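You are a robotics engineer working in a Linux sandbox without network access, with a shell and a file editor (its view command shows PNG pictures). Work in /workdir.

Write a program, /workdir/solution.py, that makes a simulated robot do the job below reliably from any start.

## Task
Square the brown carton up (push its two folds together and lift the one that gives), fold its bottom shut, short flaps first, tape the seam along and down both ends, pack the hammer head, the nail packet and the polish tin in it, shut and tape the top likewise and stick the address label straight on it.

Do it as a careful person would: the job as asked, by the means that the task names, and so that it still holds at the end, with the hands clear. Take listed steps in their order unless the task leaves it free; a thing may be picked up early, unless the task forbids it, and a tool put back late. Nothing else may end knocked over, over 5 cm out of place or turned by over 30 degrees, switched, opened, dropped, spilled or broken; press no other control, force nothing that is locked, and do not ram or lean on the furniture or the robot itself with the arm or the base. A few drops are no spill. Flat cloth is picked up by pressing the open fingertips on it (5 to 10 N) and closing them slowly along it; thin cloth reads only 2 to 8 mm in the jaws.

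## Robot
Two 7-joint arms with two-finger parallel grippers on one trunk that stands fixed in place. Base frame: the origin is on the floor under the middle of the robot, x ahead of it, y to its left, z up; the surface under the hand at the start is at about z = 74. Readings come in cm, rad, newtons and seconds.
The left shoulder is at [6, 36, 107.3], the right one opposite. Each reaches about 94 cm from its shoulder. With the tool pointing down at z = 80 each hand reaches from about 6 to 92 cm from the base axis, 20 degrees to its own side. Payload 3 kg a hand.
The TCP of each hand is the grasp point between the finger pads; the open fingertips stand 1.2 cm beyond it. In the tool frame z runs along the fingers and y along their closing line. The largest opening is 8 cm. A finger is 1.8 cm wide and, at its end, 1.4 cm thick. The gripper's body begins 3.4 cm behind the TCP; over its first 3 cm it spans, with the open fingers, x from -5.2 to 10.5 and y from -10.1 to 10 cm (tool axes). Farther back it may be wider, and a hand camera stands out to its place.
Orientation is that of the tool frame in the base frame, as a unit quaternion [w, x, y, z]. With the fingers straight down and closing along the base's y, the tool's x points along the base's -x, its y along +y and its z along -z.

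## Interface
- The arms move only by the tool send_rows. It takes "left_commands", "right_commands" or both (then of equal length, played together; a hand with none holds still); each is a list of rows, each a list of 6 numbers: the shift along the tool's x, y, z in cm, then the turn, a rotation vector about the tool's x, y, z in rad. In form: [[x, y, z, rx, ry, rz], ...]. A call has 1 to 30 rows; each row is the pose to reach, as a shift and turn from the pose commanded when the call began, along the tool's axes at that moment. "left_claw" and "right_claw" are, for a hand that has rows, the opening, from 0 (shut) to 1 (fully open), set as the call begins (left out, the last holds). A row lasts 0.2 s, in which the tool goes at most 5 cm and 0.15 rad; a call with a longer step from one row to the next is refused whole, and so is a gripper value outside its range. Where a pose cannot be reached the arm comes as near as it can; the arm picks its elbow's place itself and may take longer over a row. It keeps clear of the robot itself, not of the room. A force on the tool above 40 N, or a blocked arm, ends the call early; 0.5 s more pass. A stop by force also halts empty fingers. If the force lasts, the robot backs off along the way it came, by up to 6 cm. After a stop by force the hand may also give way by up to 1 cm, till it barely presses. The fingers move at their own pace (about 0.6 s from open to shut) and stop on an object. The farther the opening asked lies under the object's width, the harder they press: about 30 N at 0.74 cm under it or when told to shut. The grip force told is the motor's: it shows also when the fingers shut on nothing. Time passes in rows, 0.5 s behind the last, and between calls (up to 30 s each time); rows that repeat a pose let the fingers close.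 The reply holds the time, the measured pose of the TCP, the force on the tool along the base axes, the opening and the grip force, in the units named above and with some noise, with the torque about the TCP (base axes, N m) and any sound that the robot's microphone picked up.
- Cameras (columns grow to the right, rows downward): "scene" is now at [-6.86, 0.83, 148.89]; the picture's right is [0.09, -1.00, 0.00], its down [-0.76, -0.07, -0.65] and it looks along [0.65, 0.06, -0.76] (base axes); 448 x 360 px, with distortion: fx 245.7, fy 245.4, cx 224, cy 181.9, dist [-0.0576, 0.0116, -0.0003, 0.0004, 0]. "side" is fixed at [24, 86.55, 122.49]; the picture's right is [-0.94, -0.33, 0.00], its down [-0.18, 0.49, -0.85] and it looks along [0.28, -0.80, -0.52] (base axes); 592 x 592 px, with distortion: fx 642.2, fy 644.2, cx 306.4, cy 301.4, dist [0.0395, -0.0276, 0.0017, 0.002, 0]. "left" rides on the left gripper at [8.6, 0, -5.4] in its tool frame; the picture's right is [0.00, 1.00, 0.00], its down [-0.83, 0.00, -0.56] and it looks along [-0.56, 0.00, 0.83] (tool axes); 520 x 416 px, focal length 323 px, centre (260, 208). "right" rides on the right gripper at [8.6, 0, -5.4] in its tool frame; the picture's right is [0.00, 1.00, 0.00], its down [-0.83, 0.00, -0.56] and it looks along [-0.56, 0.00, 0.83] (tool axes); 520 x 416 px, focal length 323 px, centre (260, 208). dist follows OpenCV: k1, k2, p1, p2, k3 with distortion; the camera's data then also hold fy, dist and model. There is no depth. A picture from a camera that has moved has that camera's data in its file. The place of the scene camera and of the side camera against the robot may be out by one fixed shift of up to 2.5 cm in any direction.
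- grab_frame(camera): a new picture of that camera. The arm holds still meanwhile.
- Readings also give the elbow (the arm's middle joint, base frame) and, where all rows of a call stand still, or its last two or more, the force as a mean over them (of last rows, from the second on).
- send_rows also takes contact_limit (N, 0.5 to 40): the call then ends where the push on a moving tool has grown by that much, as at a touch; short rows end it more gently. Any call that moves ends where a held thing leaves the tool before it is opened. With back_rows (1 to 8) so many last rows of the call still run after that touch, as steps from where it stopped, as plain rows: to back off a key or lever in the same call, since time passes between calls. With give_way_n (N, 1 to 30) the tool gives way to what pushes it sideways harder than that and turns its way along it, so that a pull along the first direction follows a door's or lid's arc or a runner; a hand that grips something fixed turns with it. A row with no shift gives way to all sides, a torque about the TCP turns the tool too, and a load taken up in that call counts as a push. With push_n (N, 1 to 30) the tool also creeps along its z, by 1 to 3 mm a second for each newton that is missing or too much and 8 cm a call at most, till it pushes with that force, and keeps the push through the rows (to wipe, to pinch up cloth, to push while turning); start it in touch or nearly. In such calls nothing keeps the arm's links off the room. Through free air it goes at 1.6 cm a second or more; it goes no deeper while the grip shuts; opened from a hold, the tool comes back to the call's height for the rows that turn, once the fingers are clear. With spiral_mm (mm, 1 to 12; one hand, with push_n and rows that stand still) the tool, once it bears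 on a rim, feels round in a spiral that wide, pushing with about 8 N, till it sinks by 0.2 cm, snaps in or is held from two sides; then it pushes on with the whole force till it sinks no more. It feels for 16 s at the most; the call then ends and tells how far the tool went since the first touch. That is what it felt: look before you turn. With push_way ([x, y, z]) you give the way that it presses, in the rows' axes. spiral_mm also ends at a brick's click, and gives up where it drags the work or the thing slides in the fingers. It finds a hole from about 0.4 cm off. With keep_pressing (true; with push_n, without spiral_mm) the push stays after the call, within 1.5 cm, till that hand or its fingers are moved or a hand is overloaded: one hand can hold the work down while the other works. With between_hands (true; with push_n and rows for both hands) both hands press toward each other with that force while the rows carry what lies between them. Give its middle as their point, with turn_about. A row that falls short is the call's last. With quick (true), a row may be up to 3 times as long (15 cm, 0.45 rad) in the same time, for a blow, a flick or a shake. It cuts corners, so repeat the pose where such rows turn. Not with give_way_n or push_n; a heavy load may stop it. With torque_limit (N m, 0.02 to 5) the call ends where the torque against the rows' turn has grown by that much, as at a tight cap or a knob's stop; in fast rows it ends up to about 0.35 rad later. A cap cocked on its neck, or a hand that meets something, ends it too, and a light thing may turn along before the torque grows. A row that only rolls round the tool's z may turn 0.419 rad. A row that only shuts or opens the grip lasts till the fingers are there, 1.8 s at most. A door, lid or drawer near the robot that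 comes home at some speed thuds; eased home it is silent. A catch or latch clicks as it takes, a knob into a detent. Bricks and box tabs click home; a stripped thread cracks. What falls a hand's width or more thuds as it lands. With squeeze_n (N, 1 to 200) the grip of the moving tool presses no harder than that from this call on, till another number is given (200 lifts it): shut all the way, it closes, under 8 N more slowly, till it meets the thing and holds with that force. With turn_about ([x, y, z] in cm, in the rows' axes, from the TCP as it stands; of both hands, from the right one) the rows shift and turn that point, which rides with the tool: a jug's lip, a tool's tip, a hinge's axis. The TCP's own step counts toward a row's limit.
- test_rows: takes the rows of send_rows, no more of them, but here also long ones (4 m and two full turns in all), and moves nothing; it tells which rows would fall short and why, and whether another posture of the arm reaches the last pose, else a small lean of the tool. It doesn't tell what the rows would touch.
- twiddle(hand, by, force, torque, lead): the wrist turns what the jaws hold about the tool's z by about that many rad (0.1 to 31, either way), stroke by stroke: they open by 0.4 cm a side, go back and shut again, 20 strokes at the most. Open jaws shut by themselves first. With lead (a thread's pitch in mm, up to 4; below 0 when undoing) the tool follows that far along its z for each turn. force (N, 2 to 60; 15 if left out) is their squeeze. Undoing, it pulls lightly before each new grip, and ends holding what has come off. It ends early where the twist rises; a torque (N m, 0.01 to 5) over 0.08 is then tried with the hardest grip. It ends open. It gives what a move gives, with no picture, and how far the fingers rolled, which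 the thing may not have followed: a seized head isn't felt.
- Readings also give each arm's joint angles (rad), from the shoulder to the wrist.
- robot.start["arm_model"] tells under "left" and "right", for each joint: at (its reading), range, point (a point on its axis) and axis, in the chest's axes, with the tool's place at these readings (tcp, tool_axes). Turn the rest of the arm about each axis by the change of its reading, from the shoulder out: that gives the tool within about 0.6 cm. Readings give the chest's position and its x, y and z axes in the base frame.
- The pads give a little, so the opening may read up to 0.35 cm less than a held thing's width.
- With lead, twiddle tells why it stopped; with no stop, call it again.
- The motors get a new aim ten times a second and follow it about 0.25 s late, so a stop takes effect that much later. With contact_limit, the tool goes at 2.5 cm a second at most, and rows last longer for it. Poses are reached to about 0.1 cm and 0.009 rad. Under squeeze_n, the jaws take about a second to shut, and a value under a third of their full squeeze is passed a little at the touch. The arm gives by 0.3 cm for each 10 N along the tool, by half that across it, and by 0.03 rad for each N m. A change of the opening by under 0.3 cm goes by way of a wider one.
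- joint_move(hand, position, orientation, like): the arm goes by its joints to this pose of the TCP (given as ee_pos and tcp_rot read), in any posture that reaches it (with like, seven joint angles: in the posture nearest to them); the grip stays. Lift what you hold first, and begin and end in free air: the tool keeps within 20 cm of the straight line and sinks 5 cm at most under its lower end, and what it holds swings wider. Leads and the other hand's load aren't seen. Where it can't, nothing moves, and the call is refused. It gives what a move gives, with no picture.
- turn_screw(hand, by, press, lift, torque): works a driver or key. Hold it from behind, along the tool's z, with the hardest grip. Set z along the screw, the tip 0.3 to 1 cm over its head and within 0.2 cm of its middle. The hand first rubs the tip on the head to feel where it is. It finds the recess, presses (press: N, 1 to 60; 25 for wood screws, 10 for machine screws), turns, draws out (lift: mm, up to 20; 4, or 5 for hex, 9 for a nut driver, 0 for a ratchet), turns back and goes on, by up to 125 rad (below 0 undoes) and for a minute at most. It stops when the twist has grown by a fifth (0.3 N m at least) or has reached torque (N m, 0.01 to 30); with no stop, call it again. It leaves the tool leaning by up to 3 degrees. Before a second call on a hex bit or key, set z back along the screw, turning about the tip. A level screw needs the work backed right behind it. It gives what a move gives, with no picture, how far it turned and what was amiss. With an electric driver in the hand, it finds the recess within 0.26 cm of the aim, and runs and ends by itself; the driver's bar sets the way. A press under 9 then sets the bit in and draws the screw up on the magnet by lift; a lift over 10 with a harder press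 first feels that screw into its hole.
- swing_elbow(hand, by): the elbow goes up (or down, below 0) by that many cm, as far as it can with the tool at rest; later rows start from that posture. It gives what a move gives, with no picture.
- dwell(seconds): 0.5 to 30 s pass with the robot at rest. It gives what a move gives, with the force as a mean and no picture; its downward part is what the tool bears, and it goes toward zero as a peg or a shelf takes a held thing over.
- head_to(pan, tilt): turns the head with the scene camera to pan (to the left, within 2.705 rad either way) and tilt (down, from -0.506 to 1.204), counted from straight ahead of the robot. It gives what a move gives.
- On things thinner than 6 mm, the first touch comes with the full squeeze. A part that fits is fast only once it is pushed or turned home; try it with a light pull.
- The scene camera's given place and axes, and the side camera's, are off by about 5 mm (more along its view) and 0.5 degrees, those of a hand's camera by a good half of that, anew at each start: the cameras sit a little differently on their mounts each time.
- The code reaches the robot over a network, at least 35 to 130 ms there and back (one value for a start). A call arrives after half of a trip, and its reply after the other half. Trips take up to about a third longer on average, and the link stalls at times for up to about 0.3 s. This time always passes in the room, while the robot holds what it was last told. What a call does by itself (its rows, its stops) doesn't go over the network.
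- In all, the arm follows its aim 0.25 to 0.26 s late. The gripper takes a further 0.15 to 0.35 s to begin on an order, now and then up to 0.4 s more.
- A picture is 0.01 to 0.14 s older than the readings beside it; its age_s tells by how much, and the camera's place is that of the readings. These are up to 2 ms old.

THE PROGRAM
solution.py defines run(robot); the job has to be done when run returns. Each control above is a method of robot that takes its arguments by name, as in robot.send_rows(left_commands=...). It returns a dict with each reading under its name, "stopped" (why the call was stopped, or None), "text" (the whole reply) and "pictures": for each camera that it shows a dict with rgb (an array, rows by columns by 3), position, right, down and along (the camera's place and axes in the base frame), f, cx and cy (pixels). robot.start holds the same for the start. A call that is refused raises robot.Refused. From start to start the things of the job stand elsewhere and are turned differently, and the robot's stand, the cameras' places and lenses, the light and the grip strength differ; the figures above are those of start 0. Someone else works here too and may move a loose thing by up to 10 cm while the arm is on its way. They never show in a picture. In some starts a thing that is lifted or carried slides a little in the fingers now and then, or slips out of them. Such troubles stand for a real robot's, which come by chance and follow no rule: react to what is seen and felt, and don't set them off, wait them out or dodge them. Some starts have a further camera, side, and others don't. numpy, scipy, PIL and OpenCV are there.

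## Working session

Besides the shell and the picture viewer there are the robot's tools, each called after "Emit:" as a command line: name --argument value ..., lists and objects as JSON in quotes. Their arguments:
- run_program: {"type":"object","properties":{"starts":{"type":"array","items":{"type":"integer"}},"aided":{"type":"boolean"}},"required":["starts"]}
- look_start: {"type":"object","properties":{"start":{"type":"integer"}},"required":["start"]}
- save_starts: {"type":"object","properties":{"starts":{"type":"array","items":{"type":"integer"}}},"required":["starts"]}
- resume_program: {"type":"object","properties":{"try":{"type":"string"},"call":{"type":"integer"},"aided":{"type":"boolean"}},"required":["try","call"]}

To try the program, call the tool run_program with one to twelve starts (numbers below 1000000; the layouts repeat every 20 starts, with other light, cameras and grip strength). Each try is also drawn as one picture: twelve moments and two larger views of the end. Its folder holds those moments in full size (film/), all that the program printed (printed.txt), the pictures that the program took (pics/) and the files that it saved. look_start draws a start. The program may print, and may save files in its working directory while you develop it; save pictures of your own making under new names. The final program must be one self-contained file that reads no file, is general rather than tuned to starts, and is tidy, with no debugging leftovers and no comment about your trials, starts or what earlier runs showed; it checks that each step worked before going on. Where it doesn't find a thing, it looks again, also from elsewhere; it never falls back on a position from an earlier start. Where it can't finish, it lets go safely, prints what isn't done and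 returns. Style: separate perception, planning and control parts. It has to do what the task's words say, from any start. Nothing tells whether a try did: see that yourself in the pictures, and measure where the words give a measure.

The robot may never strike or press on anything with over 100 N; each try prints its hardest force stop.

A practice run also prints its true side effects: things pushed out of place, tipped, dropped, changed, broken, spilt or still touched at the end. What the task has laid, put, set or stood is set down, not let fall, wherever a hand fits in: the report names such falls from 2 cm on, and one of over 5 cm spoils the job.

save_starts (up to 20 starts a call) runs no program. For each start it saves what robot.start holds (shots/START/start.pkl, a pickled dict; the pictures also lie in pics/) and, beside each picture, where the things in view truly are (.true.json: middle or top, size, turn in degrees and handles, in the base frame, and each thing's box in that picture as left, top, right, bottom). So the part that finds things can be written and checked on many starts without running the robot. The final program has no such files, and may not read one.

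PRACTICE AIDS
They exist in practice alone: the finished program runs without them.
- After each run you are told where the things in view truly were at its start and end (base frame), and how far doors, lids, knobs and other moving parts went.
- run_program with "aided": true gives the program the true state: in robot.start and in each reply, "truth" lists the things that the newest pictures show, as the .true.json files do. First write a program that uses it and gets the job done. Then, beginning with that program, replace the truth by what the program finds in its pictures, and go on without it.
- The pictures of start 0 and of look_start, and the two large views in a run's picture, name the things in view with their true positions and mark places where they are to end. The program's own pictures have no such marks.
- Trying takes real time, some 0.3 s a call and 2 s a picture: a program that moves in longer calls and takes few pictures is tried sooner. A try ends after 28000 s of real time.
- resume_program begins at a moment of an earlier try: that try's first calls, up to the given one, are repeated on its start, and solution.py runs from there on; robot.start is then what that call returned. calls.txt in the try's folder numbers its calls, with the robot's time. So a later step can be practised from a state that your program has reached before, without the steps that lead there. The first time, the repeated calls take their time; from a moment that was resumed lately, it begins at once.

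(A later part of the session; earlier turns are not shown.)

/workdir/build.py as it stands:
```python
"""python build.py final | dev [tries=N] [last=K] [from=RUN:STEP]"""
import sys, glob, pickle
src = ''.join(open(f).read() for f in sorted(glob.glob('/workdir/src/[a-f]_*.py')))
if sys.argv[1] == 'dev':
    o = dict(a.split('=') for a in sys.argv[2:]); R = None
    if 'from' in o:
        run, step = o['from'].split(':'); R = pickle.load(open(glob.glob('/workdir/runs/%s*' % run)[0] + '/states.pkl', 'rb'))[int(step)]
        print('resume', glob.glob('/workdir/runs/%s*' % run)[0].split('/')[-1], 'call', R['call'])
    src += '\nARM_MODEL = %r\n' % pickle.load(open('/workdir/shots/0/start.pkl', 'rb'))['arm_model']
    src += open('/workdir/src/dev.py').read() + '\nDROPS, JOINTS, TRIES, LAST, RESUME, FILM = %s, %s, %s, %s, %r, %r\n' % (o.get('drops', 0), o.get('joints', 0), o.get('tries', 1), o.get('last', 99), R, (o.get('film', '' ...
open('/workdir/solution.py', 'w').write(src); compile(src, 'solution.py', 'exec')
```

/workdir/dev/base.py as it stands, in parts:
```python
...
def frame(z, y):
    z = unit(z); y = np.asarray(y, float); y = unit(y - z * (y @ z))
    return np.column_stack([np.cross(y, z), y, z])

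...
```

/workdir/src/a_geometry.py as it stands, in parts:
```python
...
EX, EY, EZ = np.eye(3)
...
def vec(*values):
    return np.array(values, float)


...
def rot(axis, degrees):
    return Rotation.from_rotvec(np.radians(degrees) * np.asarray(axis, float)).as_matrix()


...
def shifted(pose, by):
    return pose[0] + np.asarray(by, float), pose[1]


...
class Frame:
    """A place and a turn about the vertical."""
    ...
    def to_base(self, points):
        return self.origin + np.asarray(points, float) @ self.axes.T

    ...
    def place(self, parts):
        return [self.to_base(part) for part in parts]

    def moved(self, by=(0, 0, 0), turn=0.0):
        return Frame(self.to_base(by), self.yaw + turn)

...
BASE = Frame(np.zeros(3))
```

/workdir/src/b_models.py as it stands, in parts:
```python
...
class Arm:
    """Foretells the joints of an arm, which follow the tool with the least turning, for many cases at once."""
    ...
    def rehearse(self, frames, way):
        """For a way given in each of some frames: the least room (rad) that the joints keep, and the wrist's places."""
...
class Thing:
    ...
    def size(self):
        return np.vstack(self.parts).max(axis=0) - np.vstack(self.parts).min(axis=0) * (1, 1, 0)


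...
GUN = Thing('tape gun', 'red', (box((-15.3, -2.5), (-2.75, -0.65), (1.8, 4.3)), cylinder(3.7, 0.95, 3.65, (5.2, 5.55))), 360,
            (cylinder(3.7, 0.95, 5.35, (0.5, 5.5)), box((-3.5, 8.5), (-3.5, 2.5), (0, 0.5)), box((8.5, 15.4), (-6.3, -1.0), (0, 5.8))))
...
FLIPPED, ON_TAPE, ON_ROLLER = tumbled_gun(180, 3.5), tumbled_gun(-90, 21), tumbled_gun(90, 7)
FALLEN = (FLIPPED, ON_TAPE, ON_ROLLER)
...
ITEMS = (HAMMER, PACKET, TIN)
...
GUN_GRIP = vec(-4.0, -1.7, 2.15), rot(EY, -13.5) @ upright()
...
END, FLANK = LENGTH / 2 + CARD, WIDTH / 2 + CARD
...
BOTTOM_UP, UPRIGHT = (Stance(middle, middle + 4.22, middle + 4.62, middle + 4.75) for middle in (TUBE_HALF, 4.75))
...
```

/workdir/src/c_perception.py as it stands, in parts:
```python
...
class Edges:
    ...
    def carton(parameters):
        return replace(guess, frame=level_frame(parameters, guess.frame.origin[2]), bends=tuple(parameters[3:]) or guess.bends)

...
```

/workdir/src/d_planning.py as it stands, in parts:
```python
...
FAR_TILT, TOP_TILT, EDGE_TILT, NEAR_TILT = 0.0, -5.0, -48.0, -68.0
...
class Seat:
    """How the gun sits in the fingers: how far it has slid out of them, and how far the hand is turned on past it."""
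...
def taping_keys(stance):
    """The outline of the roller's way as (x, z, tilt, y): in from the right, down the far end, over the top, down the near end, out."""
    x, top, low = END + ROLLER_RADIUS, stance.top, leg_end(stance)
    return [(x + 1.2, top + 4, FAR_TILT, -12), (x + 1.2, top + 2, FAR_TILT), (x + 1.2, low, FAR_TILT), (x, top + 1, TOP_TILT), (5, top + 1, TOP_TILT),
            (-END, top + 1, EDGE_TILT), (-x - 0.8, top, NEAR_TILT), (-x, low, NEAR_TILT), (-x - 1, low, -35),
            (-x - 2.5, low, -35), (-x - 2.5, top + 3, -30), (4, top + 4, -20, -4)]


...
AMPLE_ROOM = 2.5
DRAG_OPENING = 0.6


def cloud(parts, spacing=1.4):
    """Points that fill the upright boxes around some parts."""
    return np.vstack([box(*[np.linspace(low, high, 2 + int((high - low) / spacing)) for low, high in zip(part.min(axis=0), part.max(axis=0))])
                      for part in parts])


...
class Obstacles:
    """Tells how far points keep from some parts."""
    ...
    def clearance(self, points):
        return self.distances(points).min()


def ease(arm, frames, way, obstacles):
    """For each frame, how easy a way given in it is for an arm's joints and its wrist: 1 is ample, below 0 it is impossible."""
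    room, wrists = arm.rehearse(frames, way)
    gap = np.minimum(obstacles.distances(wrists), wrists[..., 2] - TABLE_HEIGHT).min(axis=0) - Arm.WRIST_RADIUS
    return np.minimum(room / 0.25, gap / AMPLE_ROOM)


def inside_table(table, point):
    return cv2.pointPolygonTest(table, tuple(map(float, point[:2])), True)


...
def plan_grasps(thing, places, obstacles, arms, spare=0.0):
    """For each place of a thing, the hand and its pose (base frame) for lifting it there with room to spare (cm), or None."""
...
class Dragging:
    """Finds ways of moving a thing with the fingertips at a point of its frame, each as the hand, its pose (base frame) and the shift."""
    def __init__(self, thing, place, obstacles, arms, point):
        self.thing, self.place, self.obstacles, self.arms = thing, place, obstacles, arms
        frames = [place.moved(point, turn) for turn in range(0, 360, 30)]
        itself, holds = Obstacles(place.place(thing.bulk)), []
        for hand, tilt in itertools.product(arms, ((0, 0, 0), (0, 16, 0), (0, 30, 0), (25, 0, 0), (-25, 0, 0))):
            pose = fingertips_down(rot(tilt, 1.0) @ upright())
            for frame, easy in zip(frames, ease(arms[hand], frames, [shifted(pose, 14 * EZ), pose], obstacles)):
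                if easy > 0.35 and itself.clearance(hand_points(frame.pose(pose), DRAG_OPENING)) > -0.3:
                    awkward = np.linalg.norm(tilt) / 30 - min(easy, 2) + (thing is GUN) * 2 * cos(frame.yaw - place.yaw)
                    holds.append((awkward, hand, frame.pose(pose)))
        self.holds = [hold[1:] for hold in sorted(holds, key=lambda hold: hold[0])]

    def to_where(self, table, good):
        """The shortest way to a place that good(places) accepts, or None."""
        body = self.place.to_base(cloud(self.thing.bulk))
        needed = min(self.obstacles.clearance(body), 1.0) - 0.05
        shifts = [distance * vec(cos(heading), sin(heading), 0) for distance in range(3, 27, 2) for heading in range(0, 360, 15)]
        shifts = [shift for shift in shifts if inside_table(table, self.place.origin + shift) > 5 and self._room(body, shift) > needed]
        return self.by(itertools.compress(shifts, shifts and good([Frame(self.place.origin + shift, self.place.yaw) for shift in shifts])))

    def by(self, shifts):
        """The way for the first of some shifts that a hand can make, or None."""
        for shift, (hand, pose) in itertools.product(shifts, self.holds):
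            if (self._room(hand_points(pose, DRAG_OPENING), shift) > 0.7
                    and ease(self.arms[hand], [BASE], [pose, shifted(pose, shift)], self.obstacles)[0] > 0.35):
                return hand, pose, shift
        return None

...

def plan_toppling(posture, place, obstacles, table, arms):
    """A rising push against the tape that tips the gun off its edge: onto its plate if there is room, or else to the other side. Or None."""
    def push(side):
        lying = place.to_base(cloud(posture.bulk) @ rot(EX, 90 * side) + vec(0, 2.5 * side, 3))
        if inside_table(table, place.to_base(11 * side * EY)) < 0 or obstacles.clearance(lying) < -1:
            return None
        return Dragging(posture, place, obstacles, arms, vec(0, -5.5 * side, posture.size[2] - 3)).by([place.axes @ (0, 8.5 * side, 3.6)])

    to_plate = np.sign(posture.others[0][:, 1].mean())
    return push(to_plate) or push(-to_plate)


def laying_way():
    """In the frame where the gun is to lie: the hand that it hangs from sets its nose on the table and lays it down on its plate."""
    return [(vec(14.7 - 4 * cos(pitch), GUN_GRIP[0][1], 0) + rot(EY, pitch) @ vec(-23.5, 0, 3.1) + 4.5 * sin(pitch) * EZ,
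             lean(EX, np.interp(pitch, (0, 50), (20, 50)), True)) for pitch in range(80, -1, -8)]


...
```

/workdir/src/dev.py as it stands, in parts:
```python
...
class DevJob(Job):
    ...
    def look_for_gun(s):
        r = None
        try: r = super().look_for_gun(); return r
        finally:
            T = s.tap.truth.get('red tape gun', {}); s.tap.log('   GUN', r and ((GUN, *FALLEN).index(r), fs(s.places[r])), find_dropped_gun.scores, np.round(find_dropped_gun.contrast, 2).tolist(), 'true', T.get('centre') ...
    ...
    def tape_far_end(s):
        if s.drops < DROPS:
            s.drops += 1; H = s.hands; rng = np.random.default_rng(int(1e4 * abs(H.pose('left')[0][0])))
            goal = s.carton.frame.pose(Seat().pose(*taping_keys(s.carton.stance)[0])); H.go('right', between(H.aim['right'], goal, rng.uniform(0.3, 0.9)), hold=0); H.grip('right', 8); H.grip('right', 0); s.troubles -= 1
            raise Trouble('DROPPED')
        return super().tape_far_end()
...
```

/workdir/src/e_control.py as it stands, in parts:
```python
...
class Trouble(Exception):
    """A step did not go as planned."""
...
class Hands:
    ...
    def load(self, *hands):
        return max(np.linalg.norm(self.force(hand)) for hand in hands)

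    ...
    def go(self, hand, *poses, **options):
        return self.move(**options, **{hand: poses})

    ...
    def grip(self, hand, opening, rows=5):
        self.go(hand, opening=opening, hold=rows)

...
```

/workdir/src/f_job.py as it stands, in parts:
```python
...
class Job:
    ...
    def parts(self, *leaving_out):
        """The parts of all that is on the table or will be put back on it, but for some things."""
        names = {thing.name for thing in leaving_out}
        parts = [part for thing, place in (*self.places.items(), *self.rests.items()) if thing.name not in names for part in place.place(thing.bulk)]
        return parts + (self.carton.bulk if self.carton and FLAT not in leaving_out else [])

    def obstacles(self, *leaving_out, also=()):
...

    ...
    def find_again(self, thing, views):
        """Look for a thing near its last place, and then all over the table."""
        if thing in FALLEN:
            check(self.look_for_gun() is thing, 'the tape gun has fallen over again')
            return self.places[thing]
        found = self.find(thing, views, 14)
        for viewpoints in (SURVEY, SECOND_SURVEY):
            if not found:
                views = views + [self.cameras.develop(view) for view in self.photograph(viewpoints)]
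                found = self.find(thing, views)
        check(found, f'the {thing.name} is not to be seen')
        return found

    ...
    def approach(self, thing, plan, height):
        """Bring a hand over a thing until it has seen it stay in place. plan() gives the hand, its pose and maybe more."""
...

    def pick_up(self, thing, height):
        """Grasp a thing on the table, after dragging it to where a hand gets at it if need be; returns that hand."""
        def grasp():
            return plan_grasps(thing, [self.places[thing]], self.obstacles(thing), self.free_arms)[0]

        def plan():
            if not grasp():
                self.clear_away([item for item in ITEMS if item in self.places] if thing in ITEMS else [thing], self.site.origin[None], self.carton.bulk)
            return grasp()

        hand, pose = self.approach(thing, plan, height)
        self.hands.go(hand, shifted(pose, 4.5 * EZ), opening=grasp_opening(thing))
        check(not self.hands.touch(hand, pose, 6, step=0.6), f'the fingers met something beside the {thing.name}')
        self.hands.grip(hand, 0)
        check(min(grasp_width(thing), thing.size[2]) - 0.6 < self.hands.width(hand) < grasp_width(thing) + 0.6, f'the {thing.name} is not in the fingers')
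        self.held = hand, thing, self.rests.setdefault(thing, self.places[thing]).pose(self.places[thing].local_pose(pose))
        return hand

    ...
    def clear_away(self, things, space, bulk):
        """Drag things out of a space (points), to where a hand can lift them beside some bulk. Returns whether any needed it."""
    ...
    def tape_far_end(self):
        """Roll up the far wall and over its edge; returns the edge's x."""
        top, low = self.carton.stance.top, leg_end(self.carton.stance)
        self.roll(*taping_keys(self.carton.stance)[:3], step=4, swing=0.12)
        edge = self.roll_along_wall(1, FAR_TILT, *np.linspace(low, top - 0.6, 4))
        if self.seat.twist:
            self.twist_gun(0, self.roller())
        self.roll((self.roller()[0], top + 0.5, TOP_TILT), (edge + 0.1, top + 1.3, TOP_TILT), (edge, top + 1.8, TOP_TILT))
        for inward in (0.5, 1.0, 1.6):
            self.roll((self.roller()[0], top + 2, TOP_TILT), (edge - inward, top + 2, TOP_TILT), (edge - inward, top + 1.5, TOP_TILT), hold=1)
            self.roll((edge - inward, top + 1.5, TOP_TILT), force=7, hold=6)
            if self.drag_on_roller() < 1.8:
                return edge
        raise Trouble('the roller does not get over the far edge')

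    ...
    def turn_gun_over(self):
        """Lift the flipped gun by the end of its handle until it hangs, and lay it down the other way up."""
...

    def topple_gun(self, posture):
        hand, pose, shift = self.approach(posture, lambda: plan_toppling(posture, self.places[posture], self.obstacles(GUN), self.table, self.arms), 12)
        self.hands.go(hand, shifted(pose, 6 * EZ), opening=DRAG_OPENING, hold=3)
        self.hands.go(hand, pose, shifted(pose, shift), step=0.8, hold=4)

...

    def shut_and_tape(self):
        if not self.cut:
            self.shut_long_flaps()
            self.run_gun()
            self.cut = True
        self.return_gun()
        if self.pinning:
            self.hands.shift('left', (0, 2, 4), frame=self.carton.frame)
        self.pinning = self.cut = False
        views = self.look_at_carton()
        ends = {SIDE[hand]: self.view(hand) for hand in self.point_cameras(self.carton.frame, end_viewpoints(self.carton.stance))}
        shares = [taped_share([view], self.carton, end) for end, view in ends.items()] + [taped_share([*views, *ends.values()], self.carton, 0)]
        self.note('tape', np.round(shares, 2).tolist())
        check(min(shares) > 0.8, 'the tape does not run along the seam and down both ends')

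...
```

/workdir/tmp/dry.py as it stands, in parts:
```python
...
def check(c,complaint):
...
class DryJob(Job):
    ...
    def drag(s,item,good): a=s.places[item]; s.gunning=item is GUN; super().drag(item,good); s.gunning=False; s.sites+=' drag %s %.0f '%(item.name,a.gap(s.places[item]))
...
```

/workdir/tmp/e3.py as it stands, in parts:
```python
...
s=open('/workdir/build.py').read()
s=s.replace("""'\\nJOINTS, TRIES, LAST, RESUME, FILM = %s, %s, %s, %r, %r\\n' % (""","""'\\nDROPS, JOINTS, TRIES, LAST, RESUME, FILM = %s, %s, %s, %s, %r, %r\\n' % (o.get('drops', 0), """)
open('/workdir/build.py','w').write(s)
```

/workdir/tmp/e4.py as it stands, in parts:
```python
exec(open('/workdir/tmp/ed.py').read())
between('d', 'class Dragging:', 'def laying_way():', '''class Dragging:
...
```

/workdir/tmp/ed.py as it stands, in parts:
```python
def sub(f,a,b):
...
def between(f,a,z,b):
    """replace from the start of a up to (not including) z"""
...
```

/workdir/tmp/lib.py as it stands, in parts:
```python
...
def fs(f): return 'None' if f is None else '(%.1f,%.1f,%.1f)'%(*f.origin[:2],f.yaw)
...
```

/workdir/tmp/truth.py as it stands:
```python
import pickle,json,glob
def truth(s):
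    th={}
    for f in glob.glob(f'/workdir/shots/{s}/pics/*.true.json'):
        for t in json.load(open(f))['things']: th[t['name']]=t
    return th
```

```bash
cd /workdir; cat > tmp/e5.py <<'E'
exec(open('/workdir/tmp/ed.py').read())
sub('d', "itertools.product(arms, ((0, 0, 0), (0, 16, 0), (0, 30, 0), (25, 0, 0), (-25, 0, 0)))", "itertools.product(arms, DRAG_TILTS)")
sub('d', "DRAG_OPENING = 0.6\n", "DRAG_OPENING = 0.6\nDRAG_TILTS = ((7, 0, 0), (-7, 0, 0), (7, 16, 0), (-7, 30, 0), (25, 0, 0), (-25, 0, 0))   # one finger bears; two would jam\n")
between('d', 'def plan_toppling(', 'def laying_way():', '''def plan_freeing(posture, place, obstacles, table, arms):
    """A drag that takes a dropped gun out into the open, or None if it lies there already or cannot get there."""
    def room(frame):
        return min(obstacles.clearance(frame.to_base(body)), inside_table(table, frame.origin) - 5)

    body, dragging = cloud(posture.bulk, 2.5), Dragging(posture, place, obstacles, arms, posture.size[2] * EZ)
    plans = (dragging.to_where(table, lambda places: [room(frame) > wanted for frame in places]) for wanted in (8, 5, 2) if room(place) < wanted - 1.5)
    return next(filter(None, plans), None)


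def plan_toppling(posture, place, obstacles, table, arms):
    """A rising push against the tape that tips the gun off its edge: onto its plate if there is room, or else to the other side. Or None."""
    def push(side):
        lying = place.to_base(cloud(posture.bulk) @ rot(EX, 90 * side) + vec(0, 2.5 * side, 3))
        if inside_table(table, place.to_base(11 * side * EY)) < 0 or Obstacles(tall).clearance(lying) < 1:
            return None
        return Dragging(posture, place, obstacles, arms, vec(0, -5.5 * side, posture.size[2] - 3)).by([place.axes @ (0, 8.5 * side, 3.6)])

    to_plate = np.sign(posture.others[0][:, 1].mean())
    return push(to_plate) or push(-to_plate)


def plan_turning(posture, place, obstacles, table, arms):
    """A push against the handle's end that turns a gun which lies flat, or None."""
    def push(side):
        turned = place.moved(turn=-40 * side)
        if inside_table(table, turned.origin) < 4 or obstacles.clearance(turned.to_base(cloud(posture.bulk))) < 0:
            return None
        return Dragging(posture, place, obstacles, arms, end + vec(2.5, -4 * side, 1)).by([place.axes @ (3, 13 * side, 0)])

    end = vec(posture.parts[0][:, 0].min(), posture.parts[0][:, 1].mean(), 0)
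    return push(-1) or push(1)


'''.replace('Obstacles(tall)', 'obstacles'))
sub('f', '''        if thing in FALLEN:
            check(self.look_for_gun() is thing, 'the tape gun has fallen over again')
            return self.places[thing]
''', '')
between('f', '    def pick_up(self, thing, height):', '        hand, pose = self.approach(thing, plan, height)', '''    def grasp(self, thing):
        return plan_grasps(thing, [self.places[thing]], self.obstacles(thing), self.free_arms)[0]

    def pick_up(self, thing, height):
        """Grasp a thing on the table, after dragging it to where a hand gets at it if need be; returns that hand."""
        def plan():
            if not self.grasp(thing):
                self.clear_away([item for item in ITEMS if item in self.places] if thing in ITEMS else [thing], self.site.origin[None], self.carton.bulk)
            return self.grasp(thing)

''')
between('f', '    def topple_gun(self, posture):', '    def shut_and_tape(self):', '''    def push_gun(self, posture, plan):
        hand, pose, shift = self.approach(posture, plan, 15)
        self.hands.go(hand, shifted(pose, 6 * EZ), opening=DRAG_OPENING, hold=3)
        self.hands.go(hand, pose, shifted(pose, shift), step=0.8, hold=4)

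    def right_gun(self):
        """Bring a dropped gun back onto its plate, in a place and at a turn at which a hand can take it."""
        def planner(plan):
            return lambda: plan(posture, self.places[posture], self.obstacles(GUN), self.table, self.arms)

        for _ in range(9):
            posture = self.look_for_gun()
            flat = posture in (GUN, FLIPPED)
            if flat and self.grasp(posture):
                if posture is GUN:
                    return
                self.turn_gun_over()
            elif planner(plan_freeing)():
                self.drag(posture, planner(plan_freeing))
            else:
                self.push_gun(posture, planner(plan_turning if flat else plan_toppling))
        raise Trouble('the tape gun does not come to lie on its plate')

''')
E
python tmp/e5.py; cat tmp/m1.py; cat tmp/dry.py | head -50
```

```text
exec(open('/workdir/tmp/post.py').read())
LAY=pickle.load(open('/workdir/tmp/layouts.pkl','rb')); S0=pickle.load(open('/workdir/shots/0/start.pkl','rb'))
class Bot: start=S0; Refused=ValueError
for k in map(int,sys.argv[1:]):
    j=Job(Bot); P=LAY[k]; d=P['d']; j.places={THINGS[n]:Frame(vec(*P[n][0],74),P[n][1]) for n in THINGS if n in P and n!='address label'}
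    j.table=np.float32(box((33.5+d[0],103+d[0]),(-50+d[1],66+d[1]),(0,))[[0,1,3,2],None,:2])
    W=seam_work(); r=j.choose_site(W,(-5,0,5,10,15),ITEMS); ob=Obstacles(j.parts(FLAT,*ITEMS))
    print(k,d.round(),fs(j.site),'%.2f'%r,'space %.2f'%(W.room(j.site,ob,j.table)/2.5),'support %.1f'%min(inside_table(j.table,c) for c in j.site.to_base(W.footprint)))
    for t in (LEAFLET,FEEDER,GUN): print('    ',t.name,'%.1f'%Obstacles(j.places[t].place(t.bulk)).clearance(j.site.to_base(W.space)),end='')
    print()
    print('    ',[(h[0],'%.2f'%(j.arms[h].rehearse([j.site],w)[0][0]/.25),'%.2f'%ease(j.arms[h],[j.site],w,ob)[0]) for h,w in W.ways])
"""kinematic dry run of the Job with ideal perception: joint margins and clearances per step"""
exec(open('/workdir/tmp/post.py').read())
LAY=pickle.load(open('/workdir/tmp/layouts.pkl','rb')); S0=pickle.load(open('/workdir/shots/0/start.pkl','rb'))
TH={t.name:t for t in (HAMMER,PACKET,TIN,GUN,FEEDER,LEAFLET,FLAT)}
def check(c,complaint):
    if not c and ('free place' in complaint or 'gets at' in complaint): raise Trouble(complaint)
def segdist(a,b,c,d):
    t=np.linspace(0,1,7)[:,None]; A=a+(b-a)*t; B=c+(d-c)*t; return np.linalg.norm(A[:,None]-B[None],axis=2).min()
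class Bot: start=S0; Refused=ValueError
class DryHands(Hands):
    def __init__(s,robot):
        super().__init__(robot); s.q={h:vec(*S0[h+'_joint angles']) for h in SIDE}; s.w={h:8. for h in SIDE}; s.rec={}; s.tag=''; s.rows=0; s.clear=True; s.trace=[]
    def note(s,key,v,extra=''):
        r=s.rec.setdefault(s.tag,{})
        if v<r.get(key,(99,))[0]: r[key]=(v,extra,s.where())
    def where(s):
        f=sys._getframe()
        while f and not isinstance(f.f_locals.get('self'),Job): f=f.f_back
        if f.f_code.co_name in ('sweep','roll'): f=f.f_back
        return '%s:%d'%(f.f_code.co_name,f.f_lineno-f.f_code.co_firstlineno)
    def pose(s,h): return s.aim[h] if hasattr(s,'aim') else super().pose(h)
    def force(s,h): return s.job.carton.frame.axes@vec(5.2,0,0) if s.job.held and s.job.carton and s.job.roller()[1]<s.job.carton.stance.top else np.zeros(3)
    def torque(s,h): return np.zeros(3)
    def width(s,h): return s.w[h]
    def heard(s,x): return 'cut' if abs(s.aim['right'][1][2,0])>cos(42) else ''
    def wait(s,t): s.rows+=t*5
    def view(s,h): return None
    def unwind(s,h):
        s.q[h]=ik(h,*s.aim[h],Arm.EASY)[0] if s.job.always or np.abs(s.q[h][[2,4]]).max()>0.5 else s.q[h]
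    def move(s,frame=BASE,step=4.5,swing=0.14,hold=1,opening=None,limits=None,**ways):
        W={h:[frame.pose(p) for p in w] for h,w in ways.items()}
        s.rows+=len(next(iter(s._paths(W,step,swing,hold).values())))+3
        paths=s._paths(W,3.0,0.12,1)
        for h in ways:
            if opening is not None: s.w[h]=opening
        fixed=Obstacles([p for t,F in s.job.places.items() if t in (LEAFLET,FEEDER) or t is GUN and not s.job.gunning for p in F.place(t.bulk)])
        for k in range(len(next(iter(paths.values())))):
            for h in paths:
                s.aim[h]=paths[h][k]; q=globals()['step'](h,s.q[h],s.aim[h],2); m=margin(q); s.note(h[0].upper(),m.min(),'j%d%s'%(m.argmin()+1,'+' if q[m.argmin()]>RG[m.argmin()].mean() else '-'))
                if m.min()<-0.4: q=ik(h,*s.aim[h],Arm.EASY)[0]
                s.q[h]=q; s.trace.append((s.tag,h,q))
            if s.clear and k%2==0:
                B={h:[s.aim[h][0]+b@s.aim[h][1].T for b in hand_boxes(s.w[h])] for h in SIDE}
                if np.linalg.norm(s.aim['left'][0]-s.aim['right'][0])<38: s.note('hands',Obstacles(B['left']).clearance(hand_points(s.aim['right'],s.w['right'])))
                for h in paths: s.note('fixed',fixed.clearance(hand_points(s.aim[h],s.w[h])),h[0])
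                if s.job.held and s.job.gunning: s.note('gun',fixed.clearance(s.aim['right'][0]+(cloud(GUN.bulk)-GUN_GRIP[0])@GUN_GRIP[1]@s.aim['right'][1].T))
                L={h:fkj(h,s.q[h])[3] for h in SIDE}; ch={h:[L[h][1],L[h][3],L[h][5],L[h][6],s.aim[h][0]-8*s.aim[h][1][:,2]] for h in SIDE}
                s.note('arms',min(segdist(a,b,c,d) for a,b in zip(ch['left'],ch['left'][1:]) for c,d in zip(ch['right'],ch['right'][1:]))-12)
                for h in paths: s.note('links',min(fixed.clearance(np.linspace(ch[h][1],ch[h][2],5)),fixed.clearance(np.array(ch[h][2:4])),ch[h][2][2]-74,ch[h][3][2]-74)-6,h[0])
        return False
```

```bash
cd /workdir; cat > tmp/o2.py <<'E'
import sys; sys.path.insert(0,'/workdir/tmp')
from lib import *
LAY=pickle.load(open('/workdir/tmp/layouts.pkl','rb')); S0=pickle.load(open('/workdir/shots/0/start.pkl','rb'))
arm=Arm(S0['arm_model']['right'],vec(*S0['chest position']))
sites={}
for f in sorted(glob.glob('/workdir/runs/0[567]*/states.pkl')):
    S=pickle.load(open(f,'rb'))
    if 6 in S: sites[int(f.split('start')[1].split('/')[0])%20]=S[6]['state']['site']
for k in sorted(sites):
    site=Frame(vec(*sites[k][0]),sites[k][1]); home=Frame(vec(*LAY[k]['tape gun'][0],74),10); o=[]
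    for st in (BOTTOM_UP,UPRIGHT):
        p=home.pose(GUN_GRIP); up=(vec(min(p[0][0],62),p[0][1],74+st.top+13),p[1]); K=taping_keys(st); x=K[0][0]
        for first in ([],[(x-4,st.top+4,0,-26)],[(x-10,st.top+4,-10,-26)],[(x-14,st.top+4,-20,-28)]):
            way=[up]+[site.pose(Seat().pose(*key)) for key in first+K[:2]]
            o.append(arm.rehearse([BASE],way)[0][0])
    print(k,fs(site),np.array(o))
E
python tmp/o2.py
```

```text
0 (51.0,15.0,12.5) [0.41 0.41 0.41 0.41 0.43 0.43 0.43 0.43]
1 (50.0,13.0,10.0) [0.45 0.45 0.45 0.45 0.38 0.38 0.38 0.38]
2 (57.0,9.0,5.0) [0.42 0.42 0.42 0.41 0.44 0.44 0.44 0.44]
3 (54.0,5.0,-5.0) [0.52 0.52 0.52 0.42 0.45 0.45 0.45 0.39]
4 (54.0,10.0,7.5) [0.45 0.45 0.45 0.45 0.38 0.38 0.38 0.38]
5 (53.0,16.0,10.0) [0.32 0.31 0.31 0.31 0.34 0.34 0.34 0.34]
6 (49.0,16.0,15.0) [0.39 0.39 0.39 0.39 0.32 0.32 0.32 0.32]
7 (50.0,4.0,2.5) [0.37 0.37 0.37 0.37 0.3  0.3  0.3  0.3 ]
8 (55.0,13.0,2.5) [0.48 0.48 0.48 0.48 0.5  0.5  0.5  0.5 ]
9 (51.0,15.0,12.5) [0.41 0.41 0.41 0.41 0.43 0.43 0.43 0.43]
10 (60.0,11.0,2.5) [0.22 0.22 0.22 0.22 0.25 0.25 0.25 0.24]
11 (51.0,5.0,2.5) [0.37 0.37 0.37 0.37 0.3  0.3  0.3  0.3 ]
12 (46.0,8.0,7.5) [0.26 0.26 0.26 0.26 0.19 0.19 0.19 0.19]
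13 (44.0,9.0,12.5) [0.23 0.23 0.23 0.23 0.15 0.15 0.15 0.15]
14 (50.0,10.0,7.5) [0.39 0.39 0.39 0.39 0.32 0.32 0.32 0.32]
15 (48.0,8.0,7.5) [0.23 0.23 0.23 0.23 0.15 0.15 0.15 0.15]
16 (51.0,6.0,-5.0) [0.37 0.37 0.37 0.33 0.3  0.3  0.3  0.29]
17 (48.0,9.0,0.0) [0.26 0.26 0.26 0.26 0.19 0.19 0.19 0.19]
18 (54.0,14.0,2.5) [0.5  0.5  0.5  0.5  0.52 0.52 0.52 0.52]
19 (47.0,8.0,7.5) [0.23 0.23 0.23 0.23 0.15 0.15 0.15 0.15]
```

```bash
cd /workdir; cat > tmp/e6.py <<'E'
exec(open('/workdir/tmp/ed.py').read())
sub('d', '''    return [(x + 1.2, top + 4, FAR_TILT, -12), (x + 1.2, top + 2, FAR_TILT), (x + 1.2, low, FAR_TILT), (x, top + 1, TOP_TILT), (5, top + 1, TOP_TILT),
            (-END, top + 1, EDGE_TILT), (-x - 0.8, top, NEAR_TILT), (-x, low, NEAR_TILT), (-x - 1, low, -35),
''', '''    return [(3, top + 4, -10, -26), (x + 1.2, top + 4, FAR_TILT, -12), (x + 1.2, top + 2, FAR_TILT), (x + 1.2, low, FAR_TILT),
            (x, top + 1, TOP_TILT), (5, top + 1, TOP_TILT), (-END, top + 1, EDGE_TILT),
            (-x - 0.8, top, NEAR_TILT), (-x, low, NEAR_TILT), (-x - 1, low, -35),
''')
sub('f', "taping_keys(self.carton.stance)[:3]", "taping_keys(self.carton.stance)[:4]")
sub('dev', "rng.uniform(0.3, 0.9)), hold=0); H.grip('right', 8); H.grip('right', 0)", "rng.uniform(0.5, 1)), hold=0); s.held = None; H.grip('right', 8); H.grip('right', 0)")
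E
python tmp/e6.py; python build.py dev tries=4; python -c "import solution"; cp -r src bak/src_074
```

```text
(no output)
```

Emit:
run_program --starts '[146,147,150,151,152,153,155,159,144,142]' --aided true

```text
start 146: the program ran to its end; ended at 1138 s after 370 calls; force stops 0; side effects: none; picture: runs/074_start146/film.png
truly, at the start (base frame, cm): brown carton middle [36.9, 21.8, 74.2], turned -63.0 degrees; hammer head middle [42.8, 55.1, 75.5], turned 115.0 degrees; brown carton inside top [33.4, 20.0, 81.3], turned -63.0 degrees; nail packet middle [44.5, 40.8, 75.4], turned -75.0 degrees; polish tin middle [34.4, -32.4, 75.6], turned 46.0 degrees; address label middle [53.7, 49.3, 81.5], turned -79.0 degrees; brown carton right top flap middle [51.6, 10.2, 74.4], turned to -0.0 degrees (shut 90.0, open 0.0); brown carton back top flap middle [50.5, 13.1, 75.1], turned to 0.0 degrees (shut 90.0, open 0.0); red tape gun middle [47.4, -11.6, 76.9], turned 10.0 degrees; label feeder middle [57.4, 50.0, 77.7], turned -79.0 degrees; brown carton back wall middle [43.3, 9.4, 75.1], turned to 178.0 degrees (shut 90.0, open 0.0); leaflet middle [79.0, 27.0, 87.3], turned -93.0 degrees; brown carton back bottom flap middle [36.1, 5.6, 75.1], turned to 0.0 degrees (shut 90.0, open 0.0); brown carton front top flap middle [44.1, 25.5, 74.2], turned to 0.0 degrees (shut 90.0, open 0.0); brown carton left top flap middle [42.4, 28.0, 74.8], turned to 0.0 degrees (shut 90.0, open 0.0); brown carton left wall middle [35.5, 24.5, 74.8], turned to 2.0 degrees (shut 90.0, open 0.0)
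truly, at the end (base frame, cm): brown carton middle [51.1, 9.0, 78.7], turned -164.0 degrees; hammer head middle [50.7, 19.1, 76.2], turned -157.0 degrees; brown carton inside top [49.2, 15.9, 74.8], turned -164.0 degrees; nail packet middle [51.9, 15.0, 76.1], turned -164.0 degrees; polish tin middle [45.1, 14.1, 76.3], turned 121.0 degrees; address label middle [47.9, 19.4, 83.5], turned -75.0 degrees; brown carton back top flap middle [47.6, 19.2, 83.3], turned to 90.3 degrees (shut 90.0, open 0.0); brown carton front top flap middle [50.2, 12.4, 83.3], turned to 90.2 degrees (shut 90.0, open 0.0); brown carton right top flap middle [42.5, 14.2, 82.9], turned to 89.9 degrees (shut 90.0, open 0.0); brown carton left top flap middle [55.3, 17.5, 82.9], turned to 89.9 degrees (shut 90.0, open 0.0); brown carton back wall middle [46.6, 22.6, 78.7], turned to 92.6 degrees (shut 90.0, open 0.0); red tape gun middle [47.2, -11.4, 76.9], turned 10.0 degrees; brown carton left wall middle [58.7, 18.6, 78.7], turned to 87.4 degrees (shut 90.0, open 0.0); brown carton right wall middle [39.1, 13.1, 78.7], turned to 87.4 degrees (shut 90.0, open 0.0); brown carton back bottom flap middle [47.6, 19.2, 74.2], turned to 90.0 degrees (shut 90.0, open 0.0); brown carton front bottom flap middle [50.2, 12.4, 74.2], turned to 90.0 degrees (shut 90.0, open 0.0)
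truly, parts that move: brown carton right top flap turns from 90 (shut) to 0 (open) degrees: -0 at the start, -0 to 133.7 on the way, 89.9 at the end; brown carton back top flap turns from 90 (shut) to 0 (open) degrees: 0 at the start, -156 to 90.3 on the way, 90.3 at the end; brown carton back wall turns from 90 (shut) to 0 (open) degrees: 178 at the start, 45 to 178 on the way, 92.6 at the end; brown carton back bottom flap turns from 90 (shut) to 0 (open) degrees: 0 at the start, -0.1 to 90.5 on the way, 90 at the end; brown carton front top flap turns from 90 (shut) to 0 (open) degrees: 0 at the start, -154.2 to 90.6 on the way, 90.2 at the end; brown carton left top flap turns from 90 (shut) to 0 (open) degrees: 0 at the start, 0 to 136.1 on the way, 89.9 at the end; brown carton left wall turns from 90 (shut) to 0 (open) degrees: 2 at the start, 2 to 135 on the way, 87.4 at the end; brown carton left bottom flap turns from 90 (shut) to 0 (open) degrees: 0 at the start, 0 to 157.7 on the way, 89.6 at the end
call 17 Trying to square the carton up: the fingers do not meet the hammer head.
tape [1.0, 1.0, 1.0]
tape [1.0, 1.0, 1.0]
label [-0.3  3.7  9.5] -0.13444346202723523
done 370

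start 147: the program ran to its end; ended at 1119 s after 387 calls; force stops 0; side effects: none; picture: runs/074_start147/film.png
truly, at the start (base frame, cm): brown carton middle [44.4, 1.1, 74.2], turned -115.0 degrees; hammer head middle [45.6, 39.6, 75.5], turned 4.0 degrees; brown carton inside top [40.8, 2.8, 81.3], turned -115.0 degrees; nail packet middle [41.4, 25.5, 75.4], turned -142.0 degrees; polish tin middle [39.0, -41.7, 75.6], turned 47.0 degrees; address label middle [57.1, 26.5, 81.5], turned -110.0 degrees; label feeder middle [60.6, 25.2, 77.7], turned -110.0 degrees; red tape gun middle [52.4, -26.6, 76.9], turned 10.0 degrees; brown carton back top flap middle [45.8, -15.0, 75.1], turned to 0.0 degrees (shut 90.0, open 0.0); leaflet middle [81.4, 9.6, 87.3], turned -89.0 degrees; brown carton front top flap middle [51.8, -2.3, 74.2], turned to 0.0 degrees (shut 90.0, open 0.0); brown carton left top flap middle [52.7, 0.6, 74.8], turned to 0.0 degrees (shut 90.0, open 0.0); brown carton back wall middle [38.5, -11.6, 75.1], turned to 178.0 degrees (shut 90.0, open 0.0); brown carton left wall middle [45.7, 3.8, 74.8], turned to 2.0 degrees (shut 90.0, open 0.0); brown carton left bottom flap middle [38.7, 7.1, 74.8], turned to 0.0 degrees (shut 90.0, open 0.0); brown carton back bottom flap middle [31.1, -8.1, 75.1], turned to 0.0 degrees (shut 90.0, open 0.0)
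truly, at the end (base frame, cm): brown carton middle [51.4, -3.0, 78.7], turned -174.0 degrees; hammer head middle [53.2, 6.8, 76.2], turned -174.0 degrees; brown carton inside top [50.6, 4.1, 74.8], turned -174.0 degrees; nail packet middle [53.1, 2.8, 76.1], turned 6.0 degrees; polish tin middle [46.2, 3.2, 76.3], turned -159.0 degrees; address label middle [49.9, 7.7, 83.5], turned -84.0 degrees; brown carton back top flap middle [49.6, 7.7, 83.3], turned to 90.3 degrees (shut 90.0, open 0.0); brown carton front top flap middle [51.0, 0.6, 83.3], turned to 90.2 degrees (shut 90.0, open 0.0); brown carton right top flap middle [43.7, 3.6, 82.9], turned to 89.9 degrees (shut 90.0, open 0.0); brown carton left top flap middle [56.9, 4.6, 82.9], turned to 89.9 degrees (shut 90.0, open 0.0); brown carton back wall middle [49.2, 11.2, 78.7], turned to 92.7 degrees (shut 90.0, open 0.0); brown carton right wall middle [40.2, 3.1, 78.7], turned to 87.3 degrees (shut 90.0, open 0.0); brown carton left wall middle [60.4, 5.2, 78.7], turned to 87.3 degrees (shut 90.0, open 0.0); red tape gun middle [52.2, -26.6, 76.9], turned 11.0 degrees; label feeder middle [60.7, 25.2, 77.7], turned -110.0 degrees; brown carton back bottom flap middle [49.6, 7.7, 74.2], turned to 90.0 degrees (shut 90.0, open 0.0)
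truly, parts that move: brown carton back top flap turns from 90 (shut) to 0 (open) degrees: 0 at the start, -154.7 to 90.3 on the way, 90.3 at the end; brown carton front top flap turns from 90 (shut) to 0 (open) degrees: 0 at the start, -156.4 to 90.6 on the way, 90.2 at the end; brown carton left top flap turns from 90 (shut) to 0 (open) degrees: 0 at the start, 0 to 136.1 on the way, 89.9 at the end; brown carton back wall turns from 90 (shut) to 0 (open) degrees: 178 at the start, 45 to 178 on the way, 92.7 at the end; brown carton left wall turns from 90 (shut) to 0 (open) degrees: 2 at the start, 2 to 135 on the way, 87.3 at the end; brown carton left bottom flap turns from 90 (shut) to 0 (open) degrees: 0 at the start, 0 to 157.3 on the way, 89.6 at the end; brown carton back bottom flap turns from 90 (shut) to 0 (open) degrees: 0 at the start, -0.3 to 90.5 on the way, 90 at the end; brown carton right bottom flap turns from 90 (shut) to 0 (open) degrees: -0 at the start, -0 to 158.3 on the way, 89.7 at the end
tape [1.0, 1.0, 1.0]
tape [1.0, 1.0, 1.0]
label [-0.   3.7  9.5] 0.5196478042723527
done 387

start 150: the program ran to its end; ended at 517 s after 192 calls; force stops 0; side effects: none; picture: runs/074_start150/film.png
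truly, at the start (base frame, cm): brown carton middle [61.7, 11.2, 74.2], turned -67.0 degrees; hammer head middle [55.9, 28.3, 75.5], turned -169.0 degrees; brown carton inside top [58.0, 9.7, 81.3], turned -67.0 degrees; nail packet middle [64.5, 40.1, 75.4], turned 154.0 degrees; polish tin middle [60.2, -40.2, 75.6], turned -24.0 degrees; address label middle [80.0, 39.1, 81.5], turned -85.0 degrees; brown carton back bottom flap middle [59.6, -4.8, 75.1], turned to 0.0 degrees (shut 90.0, open 0.0); brown carton right bottom flap middle [61.1, -7.5, 74.4], turned to -0.0 degrees (shut 90.0, open 0.0); label feeder middle [83.8, 39.4, 77.7], turned -85.0 degrees; brown carton back wall middle [67.1, -1.7, 75.1], turned to 178.0 degrees (shut 90.0, open 0.0); brown carton left top flap middle [67.7, 17.0, 74.8], turned to 0.0 degrees (shut 90.0, open 0.0); brown carton left wall middle [60.5, 14.0, 74.8], turned to 2.0 degrees (shut 90.0, open 0.0); brown carton right wall middle [68.3, -4.5, 74.4], turned to 2.0 degrees (shut 90.0, open 0.0); brown carton front bottom flap middle [54.2, 8.1, 74.2], turned to 0.0 degrees (shut 90.0, open 0.0); brown carton left bottom flap middle [53.4, 11.0, 74.8], turned to 0.0 degrees (shut 90.0, open 0.0); brown carton front top flap middle [69.2, 14.4, 74.2], turned to 0.0 degrees (shut 90.0, open 0.0)
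truly, at the end (base frame, cm): brown carton middle [59.1, 4.4, 85.6], turned 1.0 degrees; hammer head middle [56.0, 43.1, 75.5], turned -169.0 degrees; brown carton inside top [59.0, 11.6, 89.6], turned 1.0 degrees; nail packet middle [69.9, 49.5, 75.4], turned 154.0 degrees; polish tin middle [60.2, -40.2, 75.6], turned -24.0 degrees; address label middle [80.0, 39.1, 81.5], turned -85.0 degrees; brown carton back bottom flap middle [59.6, 15.9, 92.3], turned to 53.3 degrees (shut 90.0, open 0.0); brown carton left bottom flap middle [52.7, 11.4, 89.5], turned to 95.2 degrees (shut 90.0, open 0.0); brown carton front bottom flap middle [59.1, 7.3, 92.3], turned to 53.3 degrees (shut 90.0, open 0.0); brown carton left wall middle [49.1, 11.5, 85.6], turned to 87.3 degrees (shut 90.0, open 0.0); brown carton back wall middle [59.6, 18.8, 85.6], turned to 92.7 degrees (shut 90.0, open 0.0); brown carton right bottom flap middle [66.0, 11.9, 89.5], turned to 95.0 degrees (shut 90.0, open 0.0); brown carton right wall middle [69.5, 11.7, 85.6], turned to 87.3 degrees (shut 90.0, open 0.0); brown carton left top flap middle [49.1, 11.5, 77.9], turned to 0.0 degrees (shut 90.0, open 0.0); brown carton back top flap middle [59.6, 18.7, 77.5], turned to 1.3 degrees (shut 90.0, open 0.0); brown carton front top flap middle [59.1, 4.4, 77.5], turned to -0.2 degrees (shut 90.0, open 0.0)
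truly, parts that move: brown carton back bottom flap turns from 90 (shut) to 0 (open) degrees: 0 at the start, -0.1 to 90.5 on the way, 53.3 at the end; brown carton right bottom flap turns from 90 (shut) to 0 (open) degrees: -0 at the start, -0 to 156.7 on the way, 95 at the end; brown carton back wall turns from 90 (shut) to 0 (open) degrees: 178 at the start, 45 to 178 on the way, 92.7 at the end; brown carton left top flap turns from 90 (shut) to 0 (open) degrees: 0 at the start, 0 to 0 on the way, 0 at the end; brown carton left wall turns from 90 (shut) to 0 (open) degrees: 2 at the start, 2 to 135 on the way, 87.3 at the end; brown carton right wall turns from 90 (shut) to 0 (open) degrees: 2 at the start, 2 to 135 on the way, 87.3 at the end; brown carton front bottom flap turns from 90 (shut) to 0 (open) degrees: 0 at the start, 0 to 90.5 on the way, 53.3 at the end; brown carton left bottom flap turns from 90 (shut) to 0 (open) degrees: 0 at the start, 0 to 157 on the way, 95.2 at the end
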